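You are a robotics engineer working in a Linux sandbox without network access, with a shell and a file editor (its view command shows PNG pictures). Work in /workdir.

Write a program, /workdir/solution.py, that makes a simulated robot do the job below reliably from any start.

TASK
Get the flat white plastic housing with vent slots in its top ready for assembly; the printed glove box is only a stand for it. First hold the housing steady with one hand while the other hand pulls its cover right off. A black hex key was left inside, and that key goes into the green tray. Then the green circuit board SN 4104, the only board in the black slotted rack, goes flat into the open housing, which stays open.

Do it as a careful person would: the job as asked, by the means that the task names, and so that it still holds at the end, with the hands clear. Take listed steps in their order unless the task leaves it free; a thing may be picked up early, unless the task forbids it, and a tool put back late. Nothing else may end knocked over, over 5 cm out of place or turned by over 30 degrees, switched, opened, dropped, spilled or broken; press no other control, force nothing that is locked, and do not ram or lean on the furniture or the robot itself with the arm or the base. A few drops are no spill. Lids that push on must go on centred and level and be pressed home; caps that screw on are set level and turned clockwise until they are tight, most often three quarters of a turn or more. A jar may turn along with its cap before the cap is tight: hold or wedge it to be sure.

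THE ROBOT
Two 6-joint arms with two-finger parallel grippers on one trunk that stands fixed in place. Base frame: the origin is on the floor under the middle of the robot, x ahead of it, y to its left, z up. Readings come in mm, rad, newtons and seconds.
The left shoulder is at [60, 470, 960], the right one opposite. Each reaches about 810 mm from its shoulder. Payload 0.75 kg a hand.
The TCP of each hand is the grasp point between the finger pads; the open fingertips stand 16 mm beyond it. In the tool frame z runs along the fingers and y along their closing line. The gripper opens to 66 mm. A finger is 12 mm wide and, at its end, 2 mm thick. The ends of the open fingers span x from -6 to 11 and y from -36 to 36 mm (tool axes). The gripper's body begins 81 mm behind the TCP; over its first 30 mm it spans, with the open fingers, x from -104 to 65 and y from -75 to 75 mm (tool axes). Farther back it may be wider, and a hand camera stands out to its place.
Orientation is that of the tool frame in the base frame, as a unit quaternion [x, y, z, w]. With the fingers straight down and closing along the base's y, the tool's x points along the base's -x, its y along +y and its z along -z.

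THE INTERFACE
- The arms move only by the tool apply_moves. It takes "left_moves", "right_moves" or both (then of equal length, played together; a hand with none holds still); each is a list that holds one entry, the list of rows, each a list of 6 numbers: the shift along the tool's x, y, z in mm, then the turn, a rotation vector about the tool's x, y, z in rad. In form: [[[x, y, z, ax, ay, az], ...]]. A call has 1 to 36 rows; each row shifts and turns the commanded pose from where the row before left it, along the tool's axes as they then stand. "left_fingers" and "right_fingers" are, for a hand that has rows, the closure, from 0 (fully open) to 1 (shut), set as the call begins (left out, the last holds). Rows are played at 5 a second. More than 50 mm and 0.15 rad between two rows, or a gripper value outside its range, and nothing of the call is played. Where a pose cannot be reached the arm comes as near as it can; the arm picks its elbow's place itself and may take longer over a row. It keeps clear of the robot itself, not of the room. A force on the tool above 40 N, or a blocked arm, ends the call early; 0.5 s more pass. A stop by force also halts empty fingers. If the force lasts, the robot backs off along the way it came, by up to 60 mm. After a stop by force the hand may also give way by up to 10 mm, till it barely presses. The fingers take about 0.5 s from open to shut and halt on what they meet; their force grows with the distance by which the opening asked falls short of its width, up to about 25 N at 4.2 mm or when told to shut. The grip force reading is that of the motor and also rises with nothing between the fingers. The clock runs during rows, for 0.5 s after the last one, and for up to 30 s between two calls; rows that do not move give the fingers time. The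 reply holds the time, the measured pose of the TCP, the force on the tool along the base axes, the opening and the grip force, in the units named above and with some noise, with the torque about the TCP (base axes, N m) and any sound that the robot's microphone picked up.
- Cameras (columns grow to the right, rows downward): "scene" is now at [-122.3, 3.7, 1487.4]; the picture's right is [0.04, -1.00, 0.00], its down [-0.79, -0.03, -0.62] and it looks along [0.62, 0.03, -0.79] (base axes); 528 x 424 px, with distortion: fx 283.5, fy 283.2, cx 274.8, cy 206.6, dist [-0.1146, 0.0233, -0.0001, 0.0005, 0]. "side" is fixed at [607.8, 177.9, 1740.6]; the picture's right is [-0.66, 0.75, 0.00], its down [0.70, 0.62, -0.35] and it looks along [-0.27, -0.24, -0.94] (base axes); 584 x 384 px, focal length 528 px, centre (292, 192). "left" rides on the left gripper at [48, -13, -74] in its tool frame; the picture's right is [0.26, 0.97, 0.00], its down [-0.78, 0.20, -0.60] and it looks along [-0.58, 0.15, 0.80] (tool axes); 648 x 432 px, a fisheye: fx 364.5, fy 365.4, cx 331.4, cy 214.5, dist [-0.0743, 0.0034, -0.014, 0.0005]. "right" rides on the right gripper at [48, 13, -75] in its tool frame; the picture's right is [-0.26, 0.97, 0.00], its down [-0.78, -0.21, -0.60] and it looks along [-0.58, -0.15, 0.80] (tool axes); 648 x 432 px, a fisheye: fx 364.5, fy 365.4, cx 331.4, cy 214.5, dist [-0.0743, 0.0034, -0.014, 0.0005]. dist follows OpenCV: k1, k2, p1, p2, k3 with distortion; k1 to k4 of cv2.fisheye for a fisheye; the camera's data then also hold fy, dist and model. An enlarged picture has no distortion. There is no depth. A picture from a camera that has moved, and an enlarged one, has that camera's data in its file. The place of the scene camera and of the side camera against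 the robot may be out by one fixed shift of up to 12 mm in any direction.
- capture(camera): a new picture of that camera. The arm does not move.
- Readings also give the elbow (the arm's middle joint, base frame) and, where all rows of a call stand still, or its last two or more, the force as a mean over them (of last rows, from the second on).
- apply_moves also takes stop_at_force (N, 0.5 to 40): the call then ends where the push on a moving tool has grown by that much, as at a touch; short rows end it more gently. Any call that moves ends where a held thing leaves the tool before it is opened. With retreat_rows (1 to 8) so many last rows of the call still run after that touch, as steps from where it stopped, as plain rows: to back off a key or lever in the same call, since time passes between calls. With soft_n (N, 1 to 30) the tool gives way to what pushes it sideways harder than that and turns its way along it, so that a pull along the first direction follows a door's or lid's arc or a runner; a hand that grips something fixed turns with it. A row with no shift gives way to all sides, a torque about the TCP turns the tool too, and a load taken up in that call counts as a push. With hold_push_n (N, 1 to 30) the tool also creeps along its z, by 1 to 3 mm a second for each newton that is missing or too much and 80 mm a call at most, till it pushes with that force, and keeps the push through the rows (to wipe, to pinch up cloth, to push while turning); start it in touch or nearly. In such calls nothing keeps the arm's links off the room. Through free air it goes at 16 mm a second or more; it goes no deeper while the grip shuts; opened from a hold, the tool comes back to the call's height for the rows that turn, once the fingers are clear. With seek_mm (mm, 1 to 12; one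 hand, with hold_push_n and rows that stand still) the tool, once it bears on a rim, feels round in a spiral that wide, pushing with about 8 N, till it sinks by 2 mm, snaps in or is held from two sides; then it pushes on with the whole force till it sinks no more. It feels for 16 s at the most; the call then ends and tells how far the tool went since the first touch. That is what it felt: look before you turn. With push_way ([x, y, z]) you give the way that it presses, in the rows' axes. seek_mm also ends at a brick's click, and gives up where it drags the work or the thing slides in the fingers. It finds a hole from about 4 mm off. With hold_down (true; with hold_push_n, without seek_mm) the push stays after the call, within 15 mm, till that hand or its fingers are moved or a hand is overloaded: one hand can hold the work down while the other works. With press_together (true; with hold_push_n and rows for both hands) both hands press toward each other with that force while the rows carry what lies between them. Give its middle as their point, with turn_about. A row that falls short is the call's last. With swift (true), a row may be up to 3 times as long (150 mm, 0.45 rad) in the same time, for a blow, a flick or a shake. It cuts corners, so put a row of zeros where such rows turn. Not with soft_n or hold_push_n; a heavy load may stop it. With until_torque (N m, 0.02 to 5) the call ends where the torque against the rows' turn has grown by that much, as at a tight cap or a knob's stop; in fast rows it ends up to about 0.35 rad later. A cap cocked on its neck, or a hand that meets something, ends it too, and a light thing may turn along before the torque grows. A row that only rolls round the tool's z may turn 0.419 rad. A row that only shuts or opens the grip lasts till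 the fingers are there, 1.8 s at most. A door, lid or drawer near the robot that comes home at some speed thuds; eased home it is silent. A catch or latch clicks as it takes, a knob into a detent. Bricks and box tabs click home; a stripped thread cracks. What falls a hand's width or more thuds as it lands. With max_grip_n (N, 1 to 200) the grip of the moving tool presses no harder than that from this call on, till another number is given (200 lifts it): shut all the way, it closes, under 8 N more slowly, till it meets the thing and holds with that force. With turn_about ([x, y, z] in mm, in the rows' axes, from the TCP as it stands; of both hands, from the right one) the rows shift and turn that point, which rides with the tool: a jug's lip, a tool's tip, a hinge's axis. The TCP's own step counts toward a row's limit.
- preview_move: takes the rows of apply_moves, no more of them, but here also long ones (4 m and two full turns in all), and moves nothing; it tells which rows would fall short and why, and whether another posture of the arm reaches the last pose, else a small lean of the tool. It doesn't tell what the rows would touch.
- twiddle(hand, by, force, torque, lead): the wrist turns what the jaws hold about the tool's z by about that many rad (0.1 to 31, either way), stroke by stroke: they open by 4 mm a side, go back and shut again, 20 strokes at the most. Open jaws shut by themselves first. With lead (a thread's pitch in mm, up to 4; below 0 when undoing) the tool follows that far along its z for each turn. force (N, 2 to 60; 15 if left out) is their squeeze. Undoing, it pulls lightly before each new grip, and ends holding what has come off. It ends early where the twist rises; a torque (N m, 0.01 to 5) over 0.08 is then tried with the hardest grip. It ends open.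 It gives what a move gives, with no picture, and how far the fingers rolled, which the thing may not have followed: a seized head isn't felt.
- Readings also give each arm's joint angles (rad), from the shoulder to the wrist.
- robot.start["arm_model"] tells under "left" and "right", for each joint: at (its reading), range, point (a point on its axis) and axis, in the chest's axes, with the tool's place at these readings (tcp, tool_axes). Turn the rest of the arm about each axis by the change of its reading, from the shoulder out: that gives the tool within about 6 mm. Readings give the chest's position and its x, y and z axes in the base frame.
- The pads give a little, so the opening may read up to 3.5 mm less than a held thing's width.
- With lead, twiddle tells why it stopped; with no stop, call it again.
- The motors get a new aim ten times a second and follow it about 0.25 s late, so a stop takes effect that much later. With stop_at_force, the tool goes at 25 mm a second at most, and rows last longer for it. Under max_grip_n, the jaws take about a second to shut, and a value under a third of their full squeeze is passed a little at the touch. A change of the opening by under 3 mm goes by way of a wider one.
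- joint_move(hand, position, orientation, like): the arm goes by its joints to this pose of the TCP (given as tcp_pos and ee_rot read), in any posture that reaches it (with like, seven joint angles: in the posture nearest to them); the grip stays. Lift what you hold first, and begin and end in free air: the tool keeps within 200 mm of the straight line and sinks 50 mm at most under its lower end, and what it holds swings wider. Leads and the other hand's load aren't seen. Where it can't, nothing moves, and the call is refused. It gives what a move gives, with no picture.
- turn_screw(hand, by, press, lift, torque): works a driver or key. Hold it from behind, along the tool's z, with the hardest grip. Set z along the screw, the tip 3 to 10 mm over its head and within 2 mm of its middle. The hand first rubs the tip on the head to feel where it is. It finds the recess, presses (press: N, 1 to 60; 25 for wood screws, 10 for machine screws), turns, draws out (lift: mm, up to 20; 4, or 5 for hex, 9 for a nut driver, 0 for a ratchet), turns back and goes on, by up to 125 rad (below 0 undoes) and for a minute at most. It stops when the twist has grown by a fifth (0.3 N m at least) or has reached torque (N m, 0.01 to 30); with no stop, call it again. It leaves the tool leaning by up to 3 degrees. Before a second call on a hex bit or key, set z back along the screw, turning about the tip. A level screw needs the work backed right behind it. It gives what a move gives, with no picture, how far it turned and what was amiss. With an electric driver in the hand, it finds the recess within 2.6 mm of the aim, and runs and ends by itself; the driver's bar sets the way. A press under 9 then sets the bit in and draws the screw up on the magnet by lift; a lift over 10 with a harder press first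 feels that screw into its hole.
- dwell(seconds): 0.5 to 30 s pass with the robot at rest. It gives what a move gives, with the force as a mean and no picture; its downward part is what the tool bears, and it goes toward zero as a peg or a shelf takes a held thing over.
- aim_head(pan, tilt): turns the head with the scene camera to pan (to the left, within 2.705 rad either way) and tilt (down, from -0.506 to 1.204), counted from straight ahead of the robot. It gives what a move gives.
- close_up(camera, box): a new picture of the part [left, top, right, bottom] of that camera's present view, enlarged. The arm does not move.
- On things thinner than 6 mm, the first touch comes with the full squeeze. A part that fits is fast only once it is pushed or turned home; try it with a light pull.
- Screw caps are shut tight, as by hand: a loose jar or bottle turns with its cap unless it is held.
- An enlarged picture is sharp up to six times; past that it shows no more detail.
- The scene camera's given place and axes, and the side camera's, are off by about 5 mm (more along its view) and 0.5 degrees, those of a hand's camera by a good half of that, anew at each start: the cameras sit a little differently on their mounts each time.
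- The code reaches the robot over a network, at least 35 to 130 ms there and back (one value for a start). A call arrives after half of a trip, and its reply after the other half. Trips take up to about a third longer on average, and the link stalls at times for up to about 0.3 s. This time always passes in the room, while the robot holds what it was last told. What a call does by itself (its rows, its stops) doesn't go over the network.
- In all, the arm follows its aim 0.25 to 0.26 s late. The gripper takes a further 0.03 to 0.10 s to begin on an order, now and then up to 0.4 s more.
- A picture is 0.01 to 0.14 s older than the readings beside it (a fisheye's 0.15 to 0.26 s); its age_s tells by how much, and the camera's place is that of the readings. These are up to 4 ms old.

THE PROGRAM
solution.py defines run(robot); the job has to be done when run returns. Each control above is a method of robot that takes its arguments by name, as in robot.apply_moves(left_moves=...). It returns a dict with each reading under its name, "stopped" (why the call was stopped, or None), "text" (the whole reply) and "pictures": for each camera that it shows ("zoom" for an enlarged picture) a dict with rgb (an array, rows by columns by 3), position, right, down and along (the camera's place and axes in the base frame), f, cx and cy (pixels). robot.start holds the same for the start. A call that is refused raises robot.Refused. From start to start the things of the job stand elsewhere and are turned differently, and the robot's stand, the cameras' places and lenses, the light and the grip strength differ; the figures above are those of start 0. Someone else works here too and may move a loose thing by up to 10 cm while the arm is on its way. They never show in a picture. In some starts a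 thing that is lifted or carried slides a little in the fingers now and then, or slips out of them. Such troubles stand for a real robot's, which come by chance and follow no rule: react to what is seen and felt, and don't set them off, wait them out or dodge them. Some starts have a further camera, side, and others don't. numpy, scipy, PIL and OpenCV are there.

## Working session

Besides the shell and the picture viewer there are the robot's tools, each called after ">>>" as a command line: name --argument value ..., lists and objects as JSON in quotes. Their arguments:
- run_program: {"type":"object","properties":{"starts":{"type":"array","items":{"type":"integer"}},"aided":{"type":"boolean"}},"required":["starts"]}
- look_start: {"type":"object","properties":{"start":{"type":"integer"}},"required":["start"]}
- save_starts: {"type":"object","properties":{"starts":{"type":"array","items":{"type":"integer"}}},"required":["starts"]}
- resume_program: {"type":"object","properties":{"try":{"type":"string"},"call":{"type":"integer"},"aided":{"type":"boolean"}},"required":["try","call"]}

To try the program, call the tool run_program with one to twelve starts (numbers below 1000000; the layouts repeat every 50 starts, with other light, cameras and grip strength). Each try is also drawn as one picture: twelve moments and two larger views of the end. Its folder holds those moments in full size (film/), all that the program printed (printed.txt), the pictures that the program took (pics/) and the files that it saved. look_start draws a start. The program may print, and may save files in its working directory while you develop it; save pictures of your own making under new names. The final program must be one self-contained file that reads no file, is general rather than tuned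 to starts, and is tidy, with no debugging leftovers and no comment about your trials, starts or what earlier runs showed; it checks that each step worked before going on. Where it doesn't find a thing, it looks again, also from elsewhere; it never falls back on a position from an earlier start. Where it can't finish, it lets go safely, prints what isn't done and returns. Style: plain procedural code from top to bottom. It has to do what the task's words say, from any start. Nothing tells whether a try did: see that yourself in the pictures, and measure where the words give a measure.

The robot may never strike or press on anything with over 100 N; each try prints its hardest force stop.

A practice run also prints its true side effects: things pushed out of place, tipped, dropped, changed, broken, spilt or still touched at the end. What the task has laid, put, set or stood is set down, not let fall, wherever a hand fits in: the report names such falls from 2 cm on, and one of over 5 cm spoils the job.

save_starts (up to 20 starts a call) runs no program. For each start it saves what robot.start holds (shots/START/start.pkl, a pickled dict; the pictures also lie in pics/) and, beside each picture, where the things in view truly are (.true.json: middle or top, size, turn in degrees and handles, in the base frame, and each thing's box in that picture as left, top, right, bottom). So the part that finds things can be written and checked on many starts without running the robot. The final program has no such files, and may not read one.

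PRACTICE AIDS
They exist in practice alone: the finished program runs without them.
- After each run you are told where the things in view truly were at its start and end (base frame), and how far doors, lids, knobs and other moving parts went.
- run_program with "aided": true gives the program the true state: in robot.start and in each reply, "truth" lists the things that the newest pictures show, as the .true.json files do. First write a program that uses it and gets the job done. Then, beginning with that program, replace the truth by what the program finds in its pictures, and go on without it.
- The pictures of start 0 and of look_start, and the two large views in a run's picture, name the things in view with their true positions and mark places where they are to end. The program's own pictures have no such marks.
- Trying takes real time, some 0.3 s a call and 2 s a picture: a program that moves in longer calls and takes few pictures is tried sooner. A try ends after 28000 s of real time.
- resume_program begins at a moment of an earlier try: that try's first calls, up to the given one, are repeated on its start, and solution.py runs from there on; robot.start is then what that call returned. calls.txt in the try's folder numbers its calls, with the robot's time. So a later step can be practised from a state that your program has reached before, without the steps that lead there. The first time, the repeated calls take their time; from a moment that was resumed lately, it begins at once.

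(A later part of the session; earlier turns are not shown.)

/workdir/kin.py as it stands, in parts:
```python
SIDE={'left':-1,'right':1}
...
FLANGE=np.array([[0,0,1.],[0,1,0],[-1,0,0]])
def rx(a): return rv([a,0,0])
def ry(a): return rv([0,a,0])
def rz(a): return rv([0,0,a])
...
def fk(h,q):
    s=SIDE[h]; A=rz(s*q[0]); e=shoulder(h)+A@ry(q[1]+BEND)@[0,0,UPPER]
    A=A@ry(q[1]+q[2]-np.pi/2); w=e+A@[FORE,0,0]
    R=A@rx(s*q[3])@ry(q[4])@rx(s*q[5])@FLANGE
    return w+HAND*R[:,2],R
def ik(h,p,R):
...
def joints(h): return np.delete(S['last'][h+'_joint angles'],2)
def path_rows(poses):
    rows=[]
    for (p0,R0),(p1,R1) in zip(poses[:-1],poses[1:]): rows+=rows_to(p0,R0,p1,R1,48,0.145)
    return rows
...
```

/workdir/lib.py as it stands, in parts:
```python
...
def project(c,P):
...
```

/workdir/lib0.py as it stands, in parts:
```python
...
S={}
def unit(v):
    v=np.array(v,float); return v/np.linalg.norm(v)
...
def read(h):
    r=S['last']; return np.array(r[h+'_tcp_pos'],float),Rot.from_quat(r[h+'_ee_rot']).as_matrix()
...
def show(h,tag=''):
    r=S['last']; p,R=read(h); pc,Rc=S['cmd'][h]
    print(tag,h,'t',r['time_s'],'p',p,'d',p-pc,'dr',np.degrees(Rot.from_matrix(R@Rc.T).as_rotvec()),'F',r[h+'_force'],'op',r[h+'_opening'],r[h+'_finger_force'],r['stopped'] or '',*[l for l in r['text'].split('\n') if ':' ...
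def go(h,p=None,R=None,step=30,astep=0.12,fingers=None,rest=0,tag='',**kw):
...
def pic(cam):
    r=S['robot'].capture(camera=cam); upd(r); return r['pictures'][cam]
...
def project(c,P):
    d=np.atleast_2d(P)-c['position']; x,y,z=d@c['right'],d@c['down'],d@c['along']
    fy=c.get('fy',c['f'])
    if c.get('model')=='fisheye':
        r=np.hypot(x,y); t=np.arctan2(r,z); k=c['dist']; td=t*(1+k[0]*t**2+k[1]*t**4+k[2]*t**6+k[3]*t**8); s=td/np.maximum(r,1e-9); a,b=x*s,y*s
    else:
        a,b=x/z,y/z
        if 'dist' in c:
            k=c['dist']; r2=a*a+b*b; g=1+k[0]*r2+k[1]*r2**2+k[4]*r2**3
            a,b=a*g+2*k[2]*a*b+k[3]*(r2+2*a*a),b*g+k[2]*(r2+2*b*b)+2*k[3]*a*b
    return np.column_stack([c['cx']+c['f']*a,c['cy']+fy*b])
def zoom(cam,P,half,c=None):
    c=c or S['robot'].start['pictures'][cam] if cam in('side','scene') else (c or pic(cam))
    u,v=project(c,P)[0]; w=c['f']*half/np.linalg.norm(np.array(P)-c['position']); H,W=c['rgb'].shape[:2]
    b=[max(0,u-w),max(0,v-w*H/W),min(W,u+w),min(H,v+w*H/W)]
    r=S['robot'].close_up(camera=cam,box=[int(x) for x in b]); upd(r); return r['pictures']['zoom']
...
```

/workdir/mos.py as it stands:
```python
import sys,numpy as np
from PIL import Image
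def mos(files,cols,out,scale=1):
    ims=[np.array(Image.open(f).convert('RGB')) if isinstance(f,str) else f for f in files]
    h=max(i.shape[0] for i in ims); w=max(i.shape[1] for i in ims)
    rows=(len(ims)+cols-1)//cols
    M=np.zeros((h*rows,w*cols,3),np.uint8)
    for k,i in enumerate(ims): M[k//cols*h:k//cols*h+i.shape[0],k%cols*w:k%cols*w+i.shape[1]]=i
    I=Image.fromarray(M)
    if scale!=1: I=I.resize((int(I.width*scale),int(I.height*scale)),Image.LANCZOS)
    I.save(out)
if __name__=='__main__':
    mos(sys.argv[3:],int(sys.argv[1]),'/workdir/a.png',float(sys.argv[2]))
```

>>> run_program --starts '[39]' --aided true

```text
start 39: the program ran to its end; ended at 39 s after 38 calls; force stops 0; side effects: none; picture: runs/009_start39/film.png
truly, at the start (base frame, mm): board housing middle [390.0, -53.0, 880.0], turned -90.0 degrees; green pass tray top [341.0, 250.0, 804.0], turned 141.0 degrees; circuit board middle [408.0, -323.0, 868.0], turned -90.0 degrees; near housing well top [390.0, -53.0, 870.0], turned -90.0 degrees; housing cover middle [390.0, -53.0, 897.0], turned -90.0 degrees; box of nitrile gloves middle [390.0, -53.0, 833.0], turned -90.0 degrees; board rack middle [390.0, -323.0, 830.0], turned -90.0 degrees; pass tray middle [341.0, 250.0, 812.0], turned 141.0 degrees; radio module middle [582.0, 72.0, 819.0], turned -2.0 degrees; parts tray middle [582.0, -23.0, 811.0], turned -90.0 degrees; firmware button middle [585.0, -345.0, 833.0], slid to -0.0 (shut 0.0, open 4.0); belt direction switch middle [578.0, 350.0, 886.0], turned to -25.0 degrees (shut -25.0, open 25.0)
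truly, at the end (base frame, mm): board housing middle [392.0, -46.0, 880.0], turned -91.0 degrees; green pass tray top [341.0, 250.0, 804.0], turned 141.0 degrees; circuit board middle [414.0, -325.0, 841.0], turned -90.0 degrees; near housing well top [392.0, -46.0, 870.0], turned -91.0 degrees; board rack middle [390.0, -323.0, 830.0], turned -90.0 degrees; firmware button middle [585.0, -345.0, 833.0], slid to -0.0 (shut 0.0, open 4.0); housing cover middle [392.0, -46.0, 897.0], turned -91.0 degrees; box of nitrile gloves middle [390.0, -53.0, 833.0], turned -90.0 degrees; reject tray middle [680.0, -465.0, 812.0], turned -90.0 degrees; pass tray middle [341.0, 250.0, 812.0], turned 141.0 degrees; parts tray middle [582.0, -23.0, 811.0], turned -90.0 degrees; test button middle [640.0, -600.0, 858.0], slid to -0.0 (shut 0.0, open 4.0); belt direction switch middle [578.0, 350.0, 886.0], turned to -25.0 degrees (shut -25.0, open 25.0); radio module middle [582.0, 72.0, 819.0], turned -2.0 degrees; belt stop button middle [590.0, 410.0, 868.0], slid to -0.0 (shut 0.0, open 4.0); lid a lever middle [662.0, -675.0, 876.0], turned to 25.0 degrees (shut -25.0, open 25.0)
truly, parts that move: firmware button slides from 0 (shut) to 4 (open) mm: -0 at the start, -0 to -0 on the way, -0 at the end; belt direction switch turns from -25 (shut) to 25 (open) degrees: -25 at the start, -25 to -25 on the way, -25 at the end; belt stop button slides from 0 (shut) to 4 (open) mm: -0 at the start, -0 to -0 on the way, -0 at the end; belt start button slides from 0 (shut) to 4 (open) mm: -0 at the start, -0 to -0 on the way, -0 at the end; test button slides from 0 (shut) to 4 (open) mm: -0 at the start, -0 to -0 on the way, -0 at the end; lid a lever turns from -25 (shut) to 25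 (open) degrees: 25 at the start, 25 to 25 on the way, 25 at the end
```

```bash
cd /workdir; D=$(ls -d runs/* | tail -1); cat $D/log.txt;  python3 mos.py 5 0.6 $(ls $D/pics/*.png | grep -v /000 | head -25)
```

```text
 left t 2.5 p [ 252.   327.  1099.2] d [ 2.  -3.  -0.8] dr [-0.3  0.1  0. ] F [7.8, -6.1, 5.2] op 66.1 0.0 
 right t 4.8 p [ 304.7 -147.8  990. ] d [ 2.4  0.4 -4.1] dr [-0.9  0.4 -0.6] F [8.2, 12.2, 2.4] op 66.1 0.1 
 right t 6.7 p [ 317.5 -129.5  897.6] d [1.1 4.6 6.5] dr [ 0.6 -0.4 -0. ] F [0.9, 3.3, 6.7] op 66.1 0.1 
 right t 8.7 p [ 329.2 -120.   893.4] d [-1.4 -0.1  2.3] dr [ 0.2 -0.2 -0.1] F [-7.9, -10.6, -0.6] op 66.1 0.0 
   housing cover ([390.0, -53.0, 897.0], -90.0, 0)   board housing ([390.0, -53.0, 880.0], -90.0, 0)
 right t 10.6 p [ 329.7 -120.   893.7] d [-0.9 -0.1  2.6] dr [ 0.  -0.2 -0. ] F [-7.8, -11.0, -0.9] op 46.0 0.1 
   housing cover ([390.0, -53.0, 897.0], -90.0, 0)   board housing ([390.0, -53.0, 880.0], -90.0, 0)
 right t 12.4 p [ 329.9 -119.8  893.7] d [-0.7  0.1  2.6] dr [ 0.1 -0.1 -0.1] F [-3.6, -1.9, 2.5] op 40.1 0.2 
   housing cover ([390.0, -52.0, 897.0], -90.0, 0)   board housing ([390.0, -52.0, 880.0], -90.0, 0)
 right t 14.2 p [ 329.9 -119.7  893.7] d [-0.7  0.2  2.6] dr [ 0.2 -0.1 -0.1] F [-3.0, -2.7, 2.3] op 32.9 0.1 
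   housing cover ([389.0, -51.0, 897.0], -91.0, 0)   board housing ([389.0, -51.0, 880.0], -91.0, 0)
 right t 16.0 p [ 330.  -120.2  893.5] d [-0.6 -0.3  2.4] dr [ 0.   0.1 -0.1] F [-7.2, -8.3, -0.1] op 26.1 0.0 
   housing cover ([391.0, -47.0, 897.0], -91.0, 0)   board housing ([391.0, -47.0, 880.0], -91.0, 0)
 right t 17.8 p [ 330.  -119.8  893.7] d [-0.6  0.1  2.6] dr [ 0.1  0.1 -0.2] F [-5.3, -6.3, 1.2] op 19.9 0.1 
   housing cover ([392.0, -46.0, 897.0], -91.0, 0)   board housing ([392.0, -46.0, 880.0], -91.0, 0)
 right t 19.6 p [ 321.6 -130.2  885. ] d [ 1.6  0.3 -6.1] dr [-0.7  0.7 -0.3] F [9.9, 11.7, -2.7] op 20.0 0.1 
   housing cover ([392.0, -46.0, 897.0], -91.0, 0)   board housing ([392.0, -46.0, 880.0], -91.0, 0)
 right t 21.0 p [ 319.7 -133.7  962.1] d [ -0.3  -3.2 -12. ] dr [-1.2  0.7 -0. ] F [0.1, -1.2, -9.0] op 66.0 0.0 
 right t 23.7 p [ 385.7 -323.2  979.8] d [-2.3 -0.2  1.8] dr [0.5 0.2 0.5] F [-13.4, -4.5, -5.1] op 66.0 0.0 
 right t 25.6 p [ 436.4 -306.8  929.1] d [-4.6  2.2  1.1] dr [0.5 0.3 0. ] F [-13.9, -5.8, -1.0] op 66.0 0.1 
 right t 28.0 p [ 443.9 -305.   894.1] d [ 2.9  4.  14.1] dr [ 1.1 -1.3 -0.1] F [5.6, 2.8, 21.7] op 42.9 0.0 
 right t 30.2 p [ 441.1 -306.2  883.1] d [0.1 2.8 3.1] dr [ 0.7 -0.2 -0.1] F [1.8, 0.7, 3.2] op 0.0 20.3 
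   circuit board ([414.0, -325.0, 841.0], -90.0, 26)
 right t 32.3 p [ 437.4 -307.9  906.8] d [ -3.6   1.1 -13.2] dr [-0.1  1.8  0. ] F [-2.4, -1.4, -9.5] op 0.0 20.6 
   circuit board ([414.0, -325.0, 841.0], -90.0, 26)
 right t 38.6 p [ 438.7 -307.6  909.3] d [ -2.3   1.4 -10.7] dr [ 0.   1.4 -0.1] F [3.0, 2.5, -6.4] op 0.0 19.9 
   circuit board ([414.0, -325.0, 841.0], -90.0, 26)
```

View /workdir/a.png

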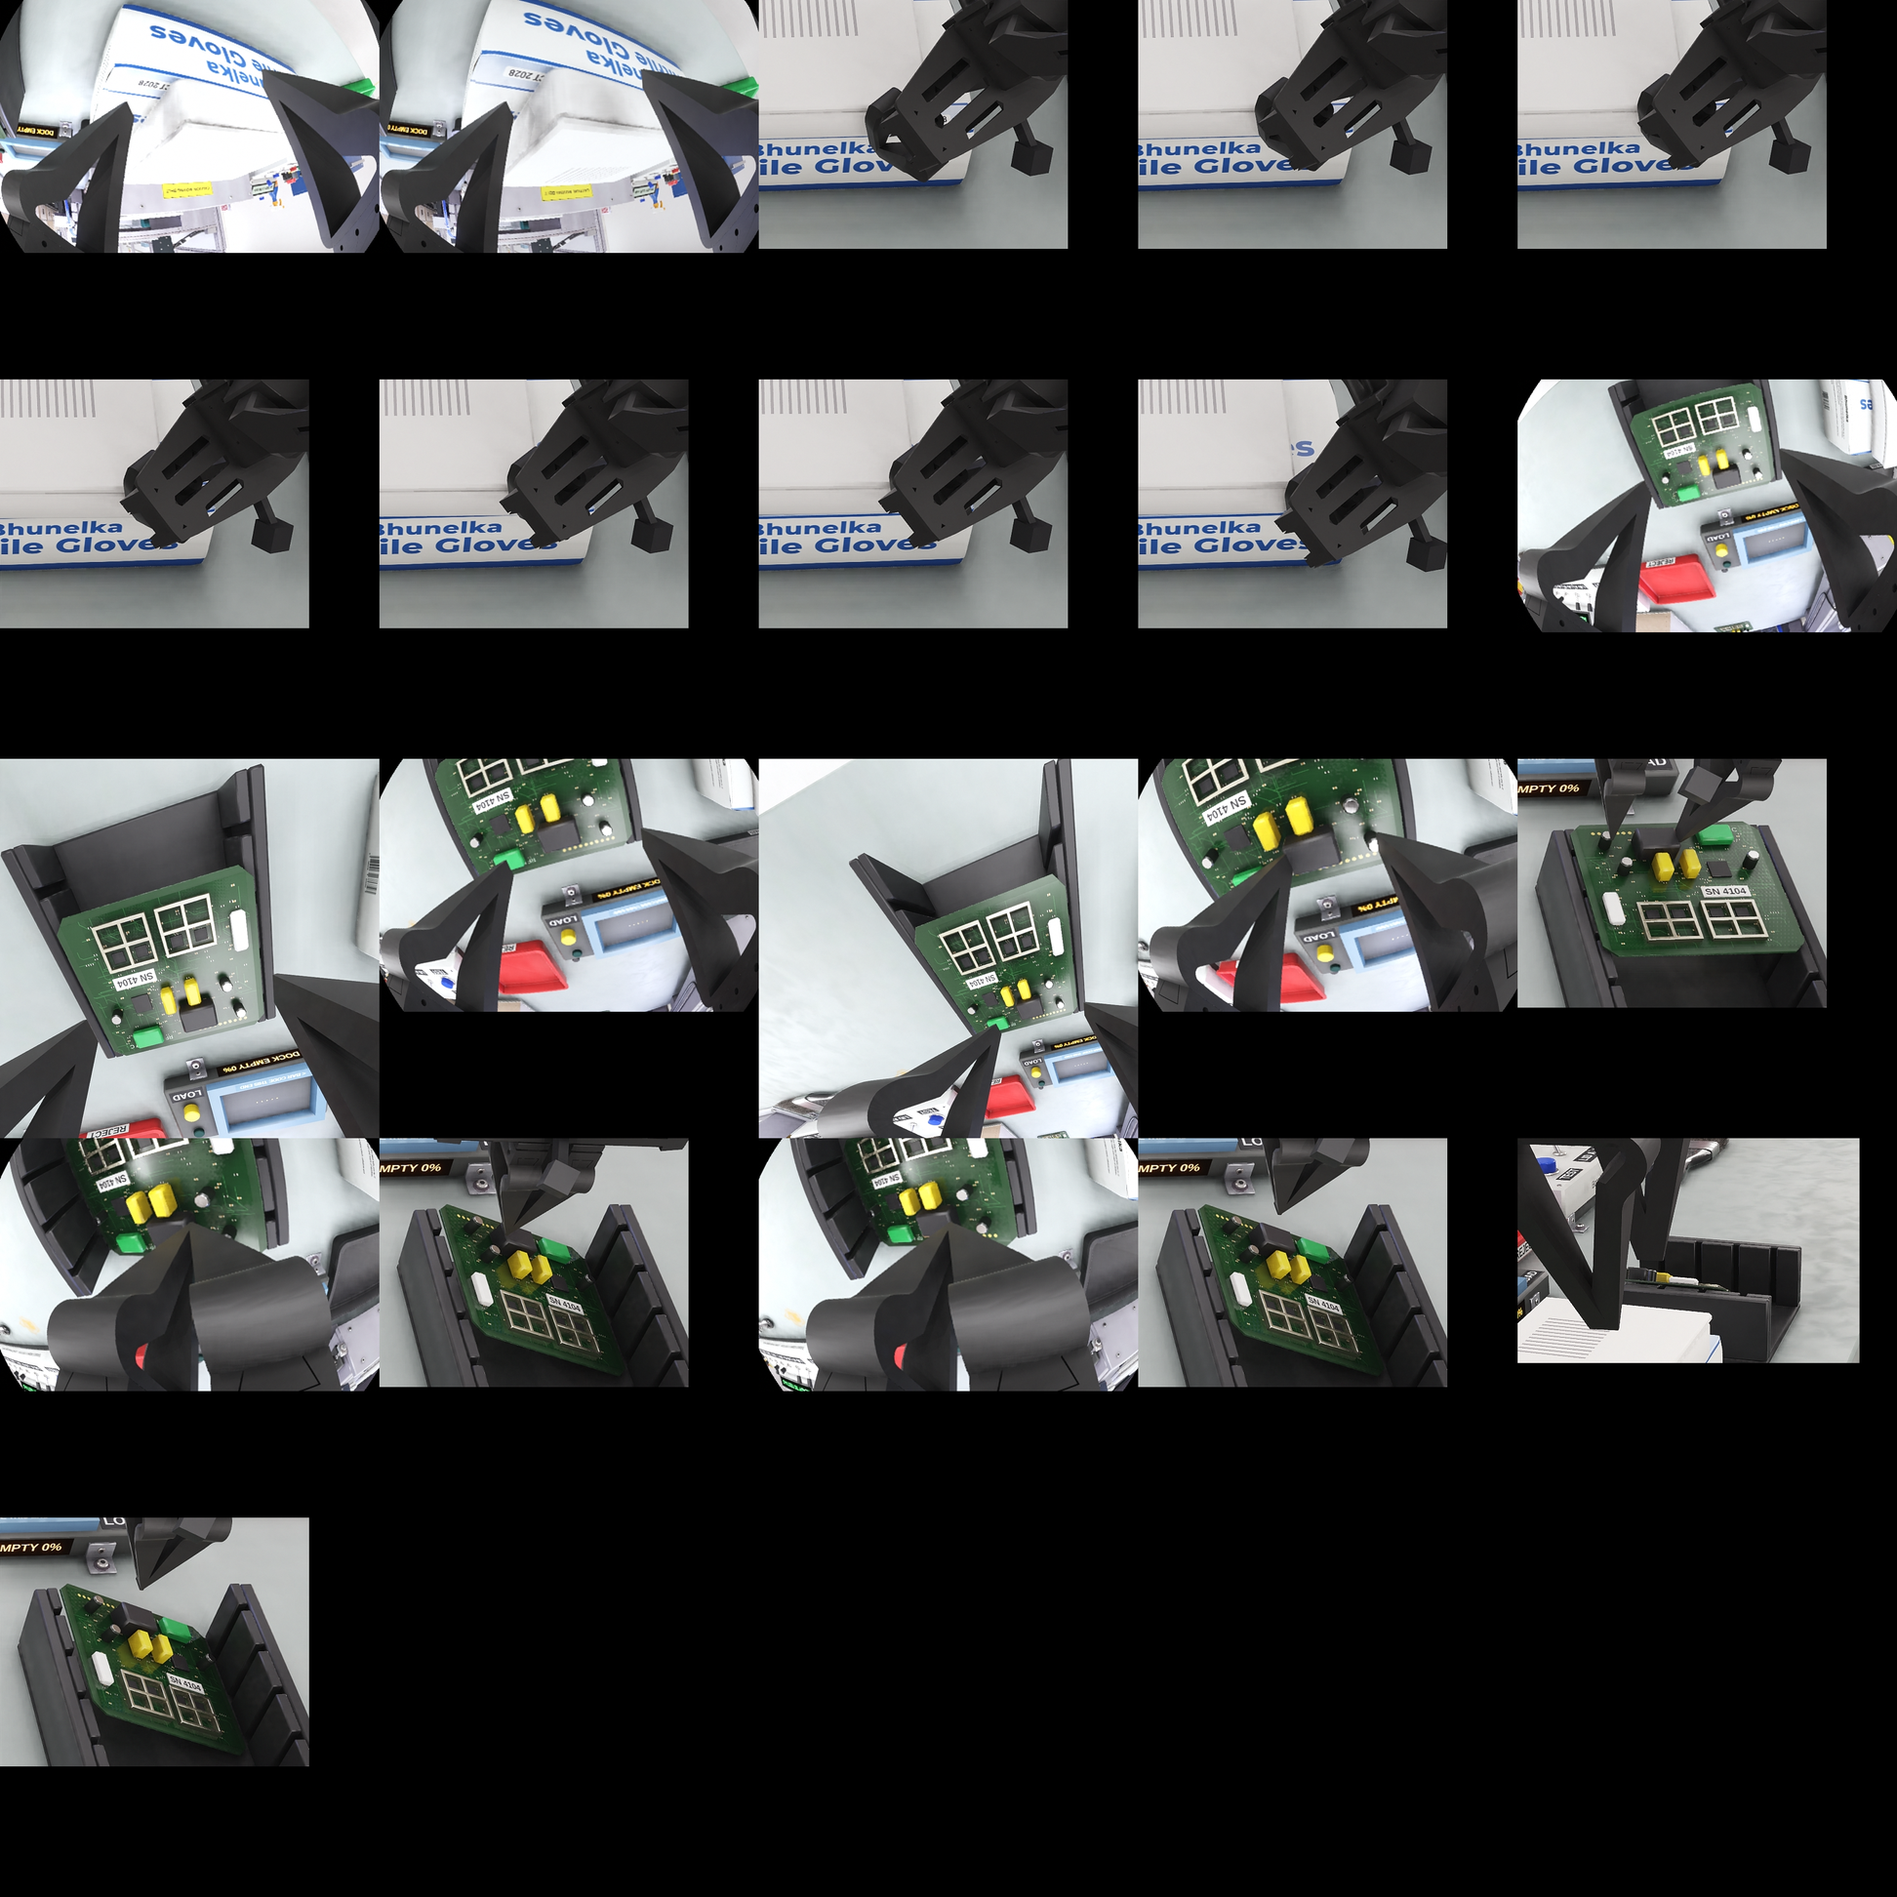

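```bash
cd /workdir; cat >> kin.py <<'E'
CAMP={'left':np.array([48,-13,-74.]),'right':np.array([48,13,-75.])}
def jmove(h,p,R,fingers=None,tag='',rest=2,flip=1):
    p0,R0=S['cmd'][h]; c0=ik(h,p0,R0); qn=joints(h)
    q0=min(c0,key=lambda q:np.abs(q-qn).sum())
    c=[q for q in ik(h,p,R) if q[4]*flip>0]
    if not c: print('no ik',p); return False
    q1=c[0]; n=int(np.ceil(np.abs(q1-q0).max()/0.07))+1
    poses=[fk(h,q0+(q1-q0)*i/n) for i in range(n+1)]
    rows=path_rows(poses)+[[0.]*6]*rest
    while rows:
        a={h+'_moves':[rows[:36]]}; rows=rows[36:]
        if fingers is not None: a[h+'_fingers']=fingers
        S['last']=S['robot'].apply_moves(**a)
    S['cmd'][h]=(np.array(p,float),R); show(h,tag); S['dq']=q1-q0; S['qc']=q1
    return True
def lean(az,pitch,roll=0):
    az,pitch,roll=np.radians([az,pitch,roll]); return rz(az)@ry(pitch)@rx(roll)@FLANGE
E
cat lib0.py kin.py > lib.py
cat > exp.py <<'E'
def body(robot):
    H=np.array(S['T']['board housing']['centre']); B=np.array(S['T']['circuit board']['centre'])
    rng=np.random.default_rng(1); log=[]
    go('left',[250,450,1100])
    for h in ('right','left'):
        s=SIDE[h]; n=0
        while n<22:
            obj=B if (h=='right' and n>=14) else H+[10,0,20]
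            R=lean(s*rng.uniform(10,100),rng.uniform(35,100),rng.choice([0,0,0,0,90,-90,160])+rng.uniform(-15,15))
            v=R@unit([-0.45,-0.12*s,0.85]); p=obj-v*rng.uniform(190,260)-R@CAMP[h]
            c=[q for q in ik(h,p,R) if q[4]>0.3]
            if not c or p[2]<975 or v[2]>-0.6: continue
            jmove(h,p,R); n+=1
            c=pic(h); z=zoom(h,obj,105,c)
            log.append(dict(h=h,obj='board' if obj is B else 'cover',qc=S['qc'],dq=S['dq'],q=joints(h),read=read(h),pic=c,zoom=z,T=dict(S['T'])))
        jmove(h,[250,-450*s,1100],lean(0,90))
    pickle.dump(log,open('cal.pkl','wb'))
E
cat lib.py exp.py > solution.py
```

```text
(no output)
```

>>> run_program --starts '[39,2]' --aided true

```text
start 39: the program ran to its end; ended at 311 s after 149 calls; force stops 0; side effects: none; picture: runs/010_start39/film.png
truly, at the start (base frame, mm): board housing middle [390.0, -53.0, 880.0], turned -90.0 degrees; green pass tray top [341.0, 250.0, 804.0], turned 141.0 degrees; circuit board middle [408.0, -323.0, 868.0], turned -90.0 degrees; near housing well top [390.0, -53.0, 870.0], turned -90.0 degrees; housing cover middle [390.0, -53.0, 897.0], turned -90.0 degrees; box of nitrile gloves middle [390.0, -53.0, 833.0], turned -90.0 degrees; board rack middle [390.0, -323.0, 830.0], turned -90.0 degrees; pass tray middle [341.0, 250.0, 812.0], turned 141.0 degrees; radio module middle [582.0, 72.0, 819.0], turned -2.0 degrees; parts tray middle [582.0, -23.0, 811.0], turned -90.0 degrees; firmware button middle [585.0, -345.0, 833.0], slid to -0.0 (shut 0.0, open 4.0); belt direction switch middle [578.0, 350.0, 886.0], turned to -25.0 degrees (shut -25.0, open 25.0)
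truly, at the end (base frame, mm): board housing middle [390.0, -53.0, 880.0], turned -90.0 degrees; green pass tray top [341.0, 250.0, 804.0], turned 141.0 degrees; circuit board middle [408.0, -323.0, 868.0], turned -90.0 degrees; near housing well top [390.0, -53.0, 870.0], turned -90.0 degrees; board rack middle [390.0, -323.0, 830.0], turned -90.0 degrees; pass tray middle [341.0, 250.0, 812.0], turned 141.0 degrees; belt direction switch middle [578.0, 350.0, 886.0], turned to -25.0 degrees (shut -25.0, open 25.0); belt start button middle [590.0, 465.0, 868.0], slid to -0.0 (shut 0.0, open 4.0); belt stop button middle [590.0, 410.0, 868.0], slid to -0.0 (shut 0.0, open 4.0); main switch middle [595.0, 535.0, 874.0], turned to 90.0 degrees (shut 0.0, open 90.0); firmware button middle [585.0, -345.0, 833.0], slid to -0.0 (shut 0.0, open 4.0)
truly, parts that move: firmware button slides from 0 (shut) to 4 (open) mm: -0 at the start, -0 to -0 on the way, -0 at the end; belt direction switch turns from -25 (shut) to 25 (open) degrees: -25 at the start, -25 to -25 on the way, -25 at the end; belt start button slides from 0 (shut) to 4 (open) mm: -0 at the start, -0 to -0 on the way, -0 at the end; belt stop button slides from 0 (shut) to 4 (open) mm: -0 at the start, -0 to -0 on the way, -0 at the end; main switch turns from 0 (shut) to 90 (open) degrees: 90 at the start, 90 to 90 on the way, 90 at the end; test button slides from 0 (shut) to 4 (open) mm: -0 at the start, -0 to -0 on the way, -0 at the end; lid a lever turns from -25 (shut) to 25 (open) degrees: 25 at the start, 25 to 25 on the way, 25 at the end; shuttle switch turns from -25 (shut) to 25 (open) degrees: -25 at the start, -25 to -25 on the way, -25 at the end

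start 2: the program ran to its end; ended at 287 s after 149 calls; force stops 0; side effects: none; picture: runs/010_start2/film.png
truly, at the start (base frame, mm): board housing middle [440.0, -6.0, 880.0], turned -90.0 degrees; green pass tray top [375.0, 289.0, 804.0], turned 171.0 degrees; circuit board middle [458.0, -276.0, 868.0], turned -90.0 degrees; near housing well top [440.0, -6.0, 870.0], turned -90.0 degrees; housing cover middle [440.0, -6.0, 897.0], turned -90.0 degrees; box of nitrile gloves middle [440.0, -6.0, 833.0], turned -90.0 degrees; board rack middle [440.0, -276.0, 830.0], turned -90.0 degrees; pass tray middle [375.0, 289.0, 812.0], turned 171.0 degrees; radio module middle [632.0, 119.0, 819.0], turned -2.0 degrees; parts tray middle [632.0, 24.0, 811.0], turned -90.0 degrees; firmware button middle [635.0, -295.0, 833.0], slid to -0.0 (shut 0.0, open 4.0); belt direction switch middle [628.0, 400.0, 886.0], turned to -25.0 degrees (shut -25.0, open 25.0)
truly, at the end (base frame, mm): board housing middle [440.0, -6.0, 880.0], turned -90.0 degrees; green pass tray top [375.0, 289.0, 804.0], turned 171.0 degrees; circuit board middle [458.0, -276.0, 868.0], turned -90.0 degrees; near housing well top [440.0, -6.0, 870.0], turned -90.0 degrees; pass tray middle [375.0, 289.0, 812.0], turned 171.0 degrees; board rack middle [440.0, -276.0, 830.0], turned -90.0 degrees; belt direction switch middle [628.0, 400.0, 886.0], turned to -25.0 degrees (shut -25.0, open 25.0)
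truly, parts that move: firmware button slides from 0 (shut) to 4 (open) mm: -0 at the start, -0 to -0 on the way, -0 at the end; belt direction switch turns from -25 (shut) to 25 (open) degrees: -25 at the start, -25 to -25 on the way, -25 at the end; belt stop button slides from 0 (shut) to 4 (open) mm: -0 at the start, -0 to -0 on the way, -0 at the end; test button slides from 0 (shut) to 4 (open) mm: -0 at the start, -0 to -0 on the way, -0 at the end; lid a lever turns from -25 (shut) to 25 (open) degrees: 25 at the start, 25 to 25 on the way, 25 at the end; lid b lever turns from -25 (shut) to 25 (open) degrees: 25 at the start, 25 to 25 on the way, 25 at the end; shuttle switch turns from -25 (shut) to 25 (open) degrees: -25 at the start, -25 to -25 on the way, -25 at the end
```

```bash
cd /workdir; cat > an1.py <<'E'
from lib import *
from mos import mos
L=pickle.load(open('runs/010_start39/cal.pkl','rb'))
def rect(c,C,z,half,k):
    n=int(2*half*k); g=(np.arange(n)+.5)/k-half
    X,Y=np.meshgrid(-g,-g,indexing='ij')
    P=np.column_stack([C[0]+X.ravel(),C[1]+Y.ravel(),np.full(n*n,z)])
    uv=project(c,P).astype(np.float32).reshape(n,n,2)
    return cv2.remap(c['rgb'],uv,None,cv2.INTER_LINEAR)
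if __name__=='__main__':
  ims=[]
  for e in L[:8]+L[14:22]+L[22:30]:
    C=e['T']['circuit board' if e['obj']=='board' else 'housing cover']['centre']
    im=rect(e['zoom'],C,862 if e['obj']=='board' else 900,100,1.2).copy()
    a,b=(55,62.5) if e['obj']=='board' else (64,71.5)
    cv2.rectangle(im,(int((100-b)*1.2),int((100-a)*1.2)),(int((100+b)*1.2),int((100+a)*1.2)),(255,0,0)); ims.append(im)
  mos(ims,8,'a.png')
  np.set_printoptions(precision=2)
  for st in (39,2):
    L=pickle.load(open(f'runs/010_start{st}/cal.pkl','rb'))
    for h in ('right','left'):
        E=np.array([np.degrees(e['q']-e['qc']) for e in L if e['h']==h]); D=np.array([np.sign(e['dq']) for e in L if e['h']==h])
        for j in range(6):
            A=np.column_stack([np.ones(len(E)),-D[:,j]]); x=np.linalg.lstsq(A,E[:,j],rcond=None)[0]; print(st,h,j,x,round(np.std(E[:,j]-A@x),2),end=' | ')
        print()
E
python3 an1.py
```

```text
39 right 0 [-0.2   0.14] 0.16 | 39 right 1 [0.56 0.84] 0.25 | 39 right 2 [0.2  0.38] 0.36 | 39 right 3 [0.34 0.02] 0.28 | 39 right 4 [-0.21  0.17] 0.36 | 39 right 5 [-0.31  0.24] 0.21 | 
39 left 0 [-0.1   0.13] 0.1 | 39 left 1 [0.53 1.  ] 0.31 | 39 left 2 [-0.02  0.3 ] 0.44 | 39 left 3 [0.1  0.04] 0.23 | 39 left 4 [0.11 0.18] 0.31 | 39 left 5 [-0.08  0.18] 0.28 | 
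2 right 0 [-0.03  0.08] 0.12 | 2 right 1 [0.9  0.79] 0.76 | 2 right 2 [-0.69 -0.17] 1.42 | 2 right 3 [0.15 0.1 ] 0.27 | 2 right 4 [ 0.51 -0.11] 0.71 | 2 right 5 [-0.25  0.28] 0.21 | 
2 left 0 [0.07 0.15] 0.11 | 2 left 1 [0.45 0.95] 0.43 | 2 left 2 [-0.02  0.37] 0.59 | 2 left 3 [-0.02  0.07] 0.2 | 2 left 4 [0.15 0.19] 0.33 | 2 left 5 [0.12 0.13] 0.18 | 
```

View /workdir/a.png

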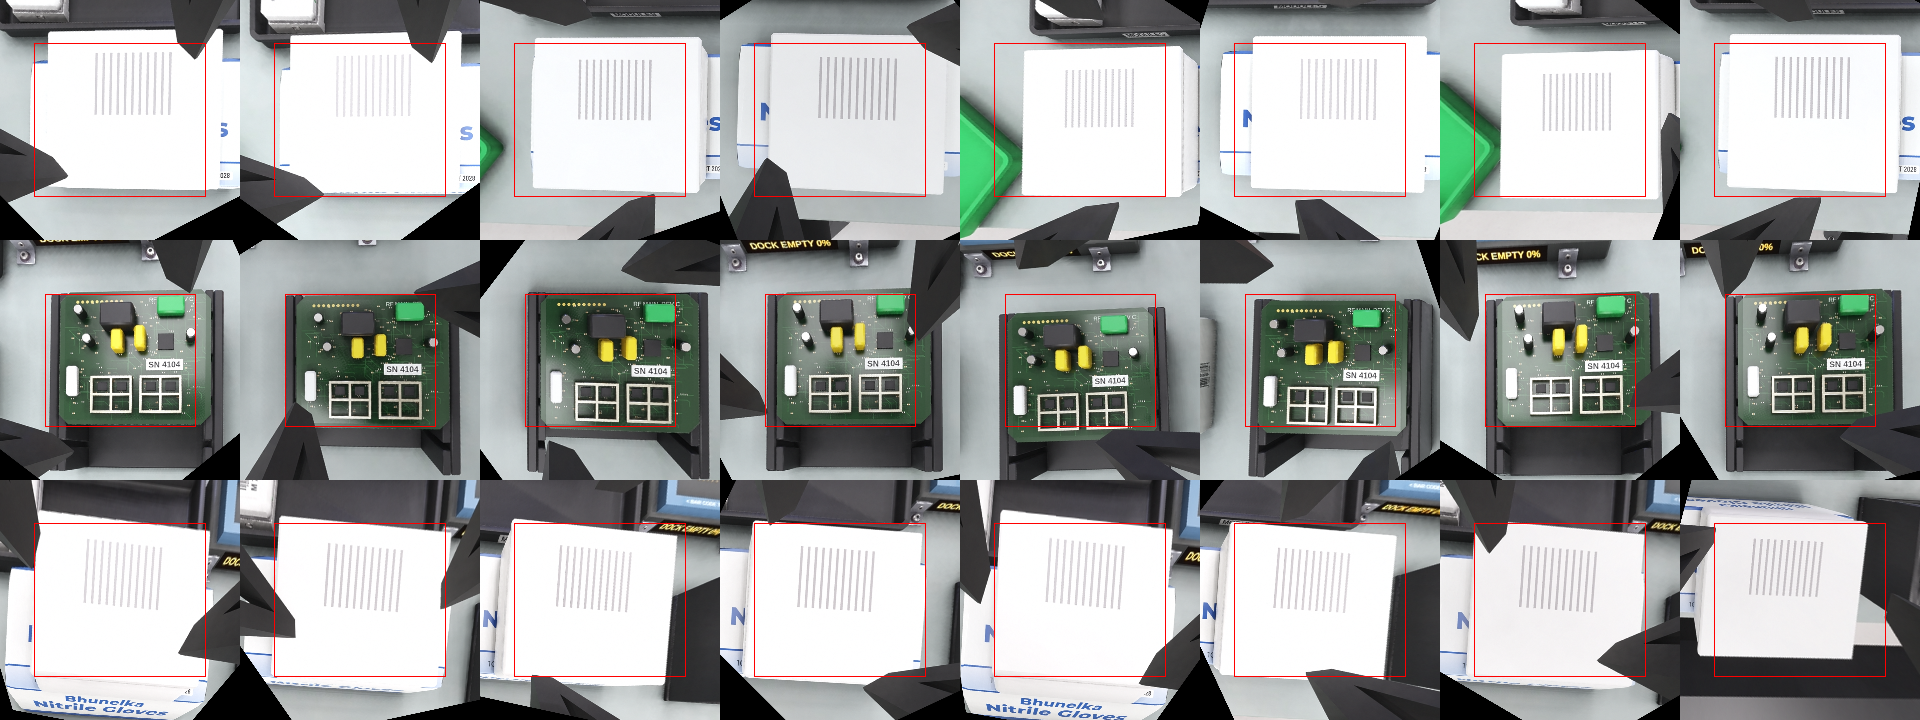

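```bash
cd /workdir; cat > an2.py <<'E'
from an1 import *
def grid(im,half,k,step=10):
    im=im.copy()
    for v in range(-int(half)//step*step,int(half)+1,step):
        p=int((half-v)*k)
        for q in range(-int(half)//step*step,int(half)+1,step): cv2.drawMarker(im,(p,int((half-q)*k)),(255,0,0),cv2.MARKER_CROSS,5)
        cv2.putText(im,str(v),(p-8,12),0,0.4,(255,0,255)); cv2.putText(im,str(v),(0,p+4),0,0.4,(255,0,255))
    return im
if __name__=='__main__':
  ims=[]
  for i,off in ((14,[0,-12]),(19,[-6,-12])):
    e=L[i]; C=np.array(e['T']['circuit board']['centre'])[:2]+off; print(e['zoom']['position'][:2]-C,e['zoom']['position'][2]-862)
    ims.append(grid(rect(e['zoom'],C,862,70,6),70,6))
  mos(ims,2,'a.png')
E
python3 an2.py
```

```text
[-73.9 -33.9] 228.79999999999995
[  43.4 -109.4] 230.0
```

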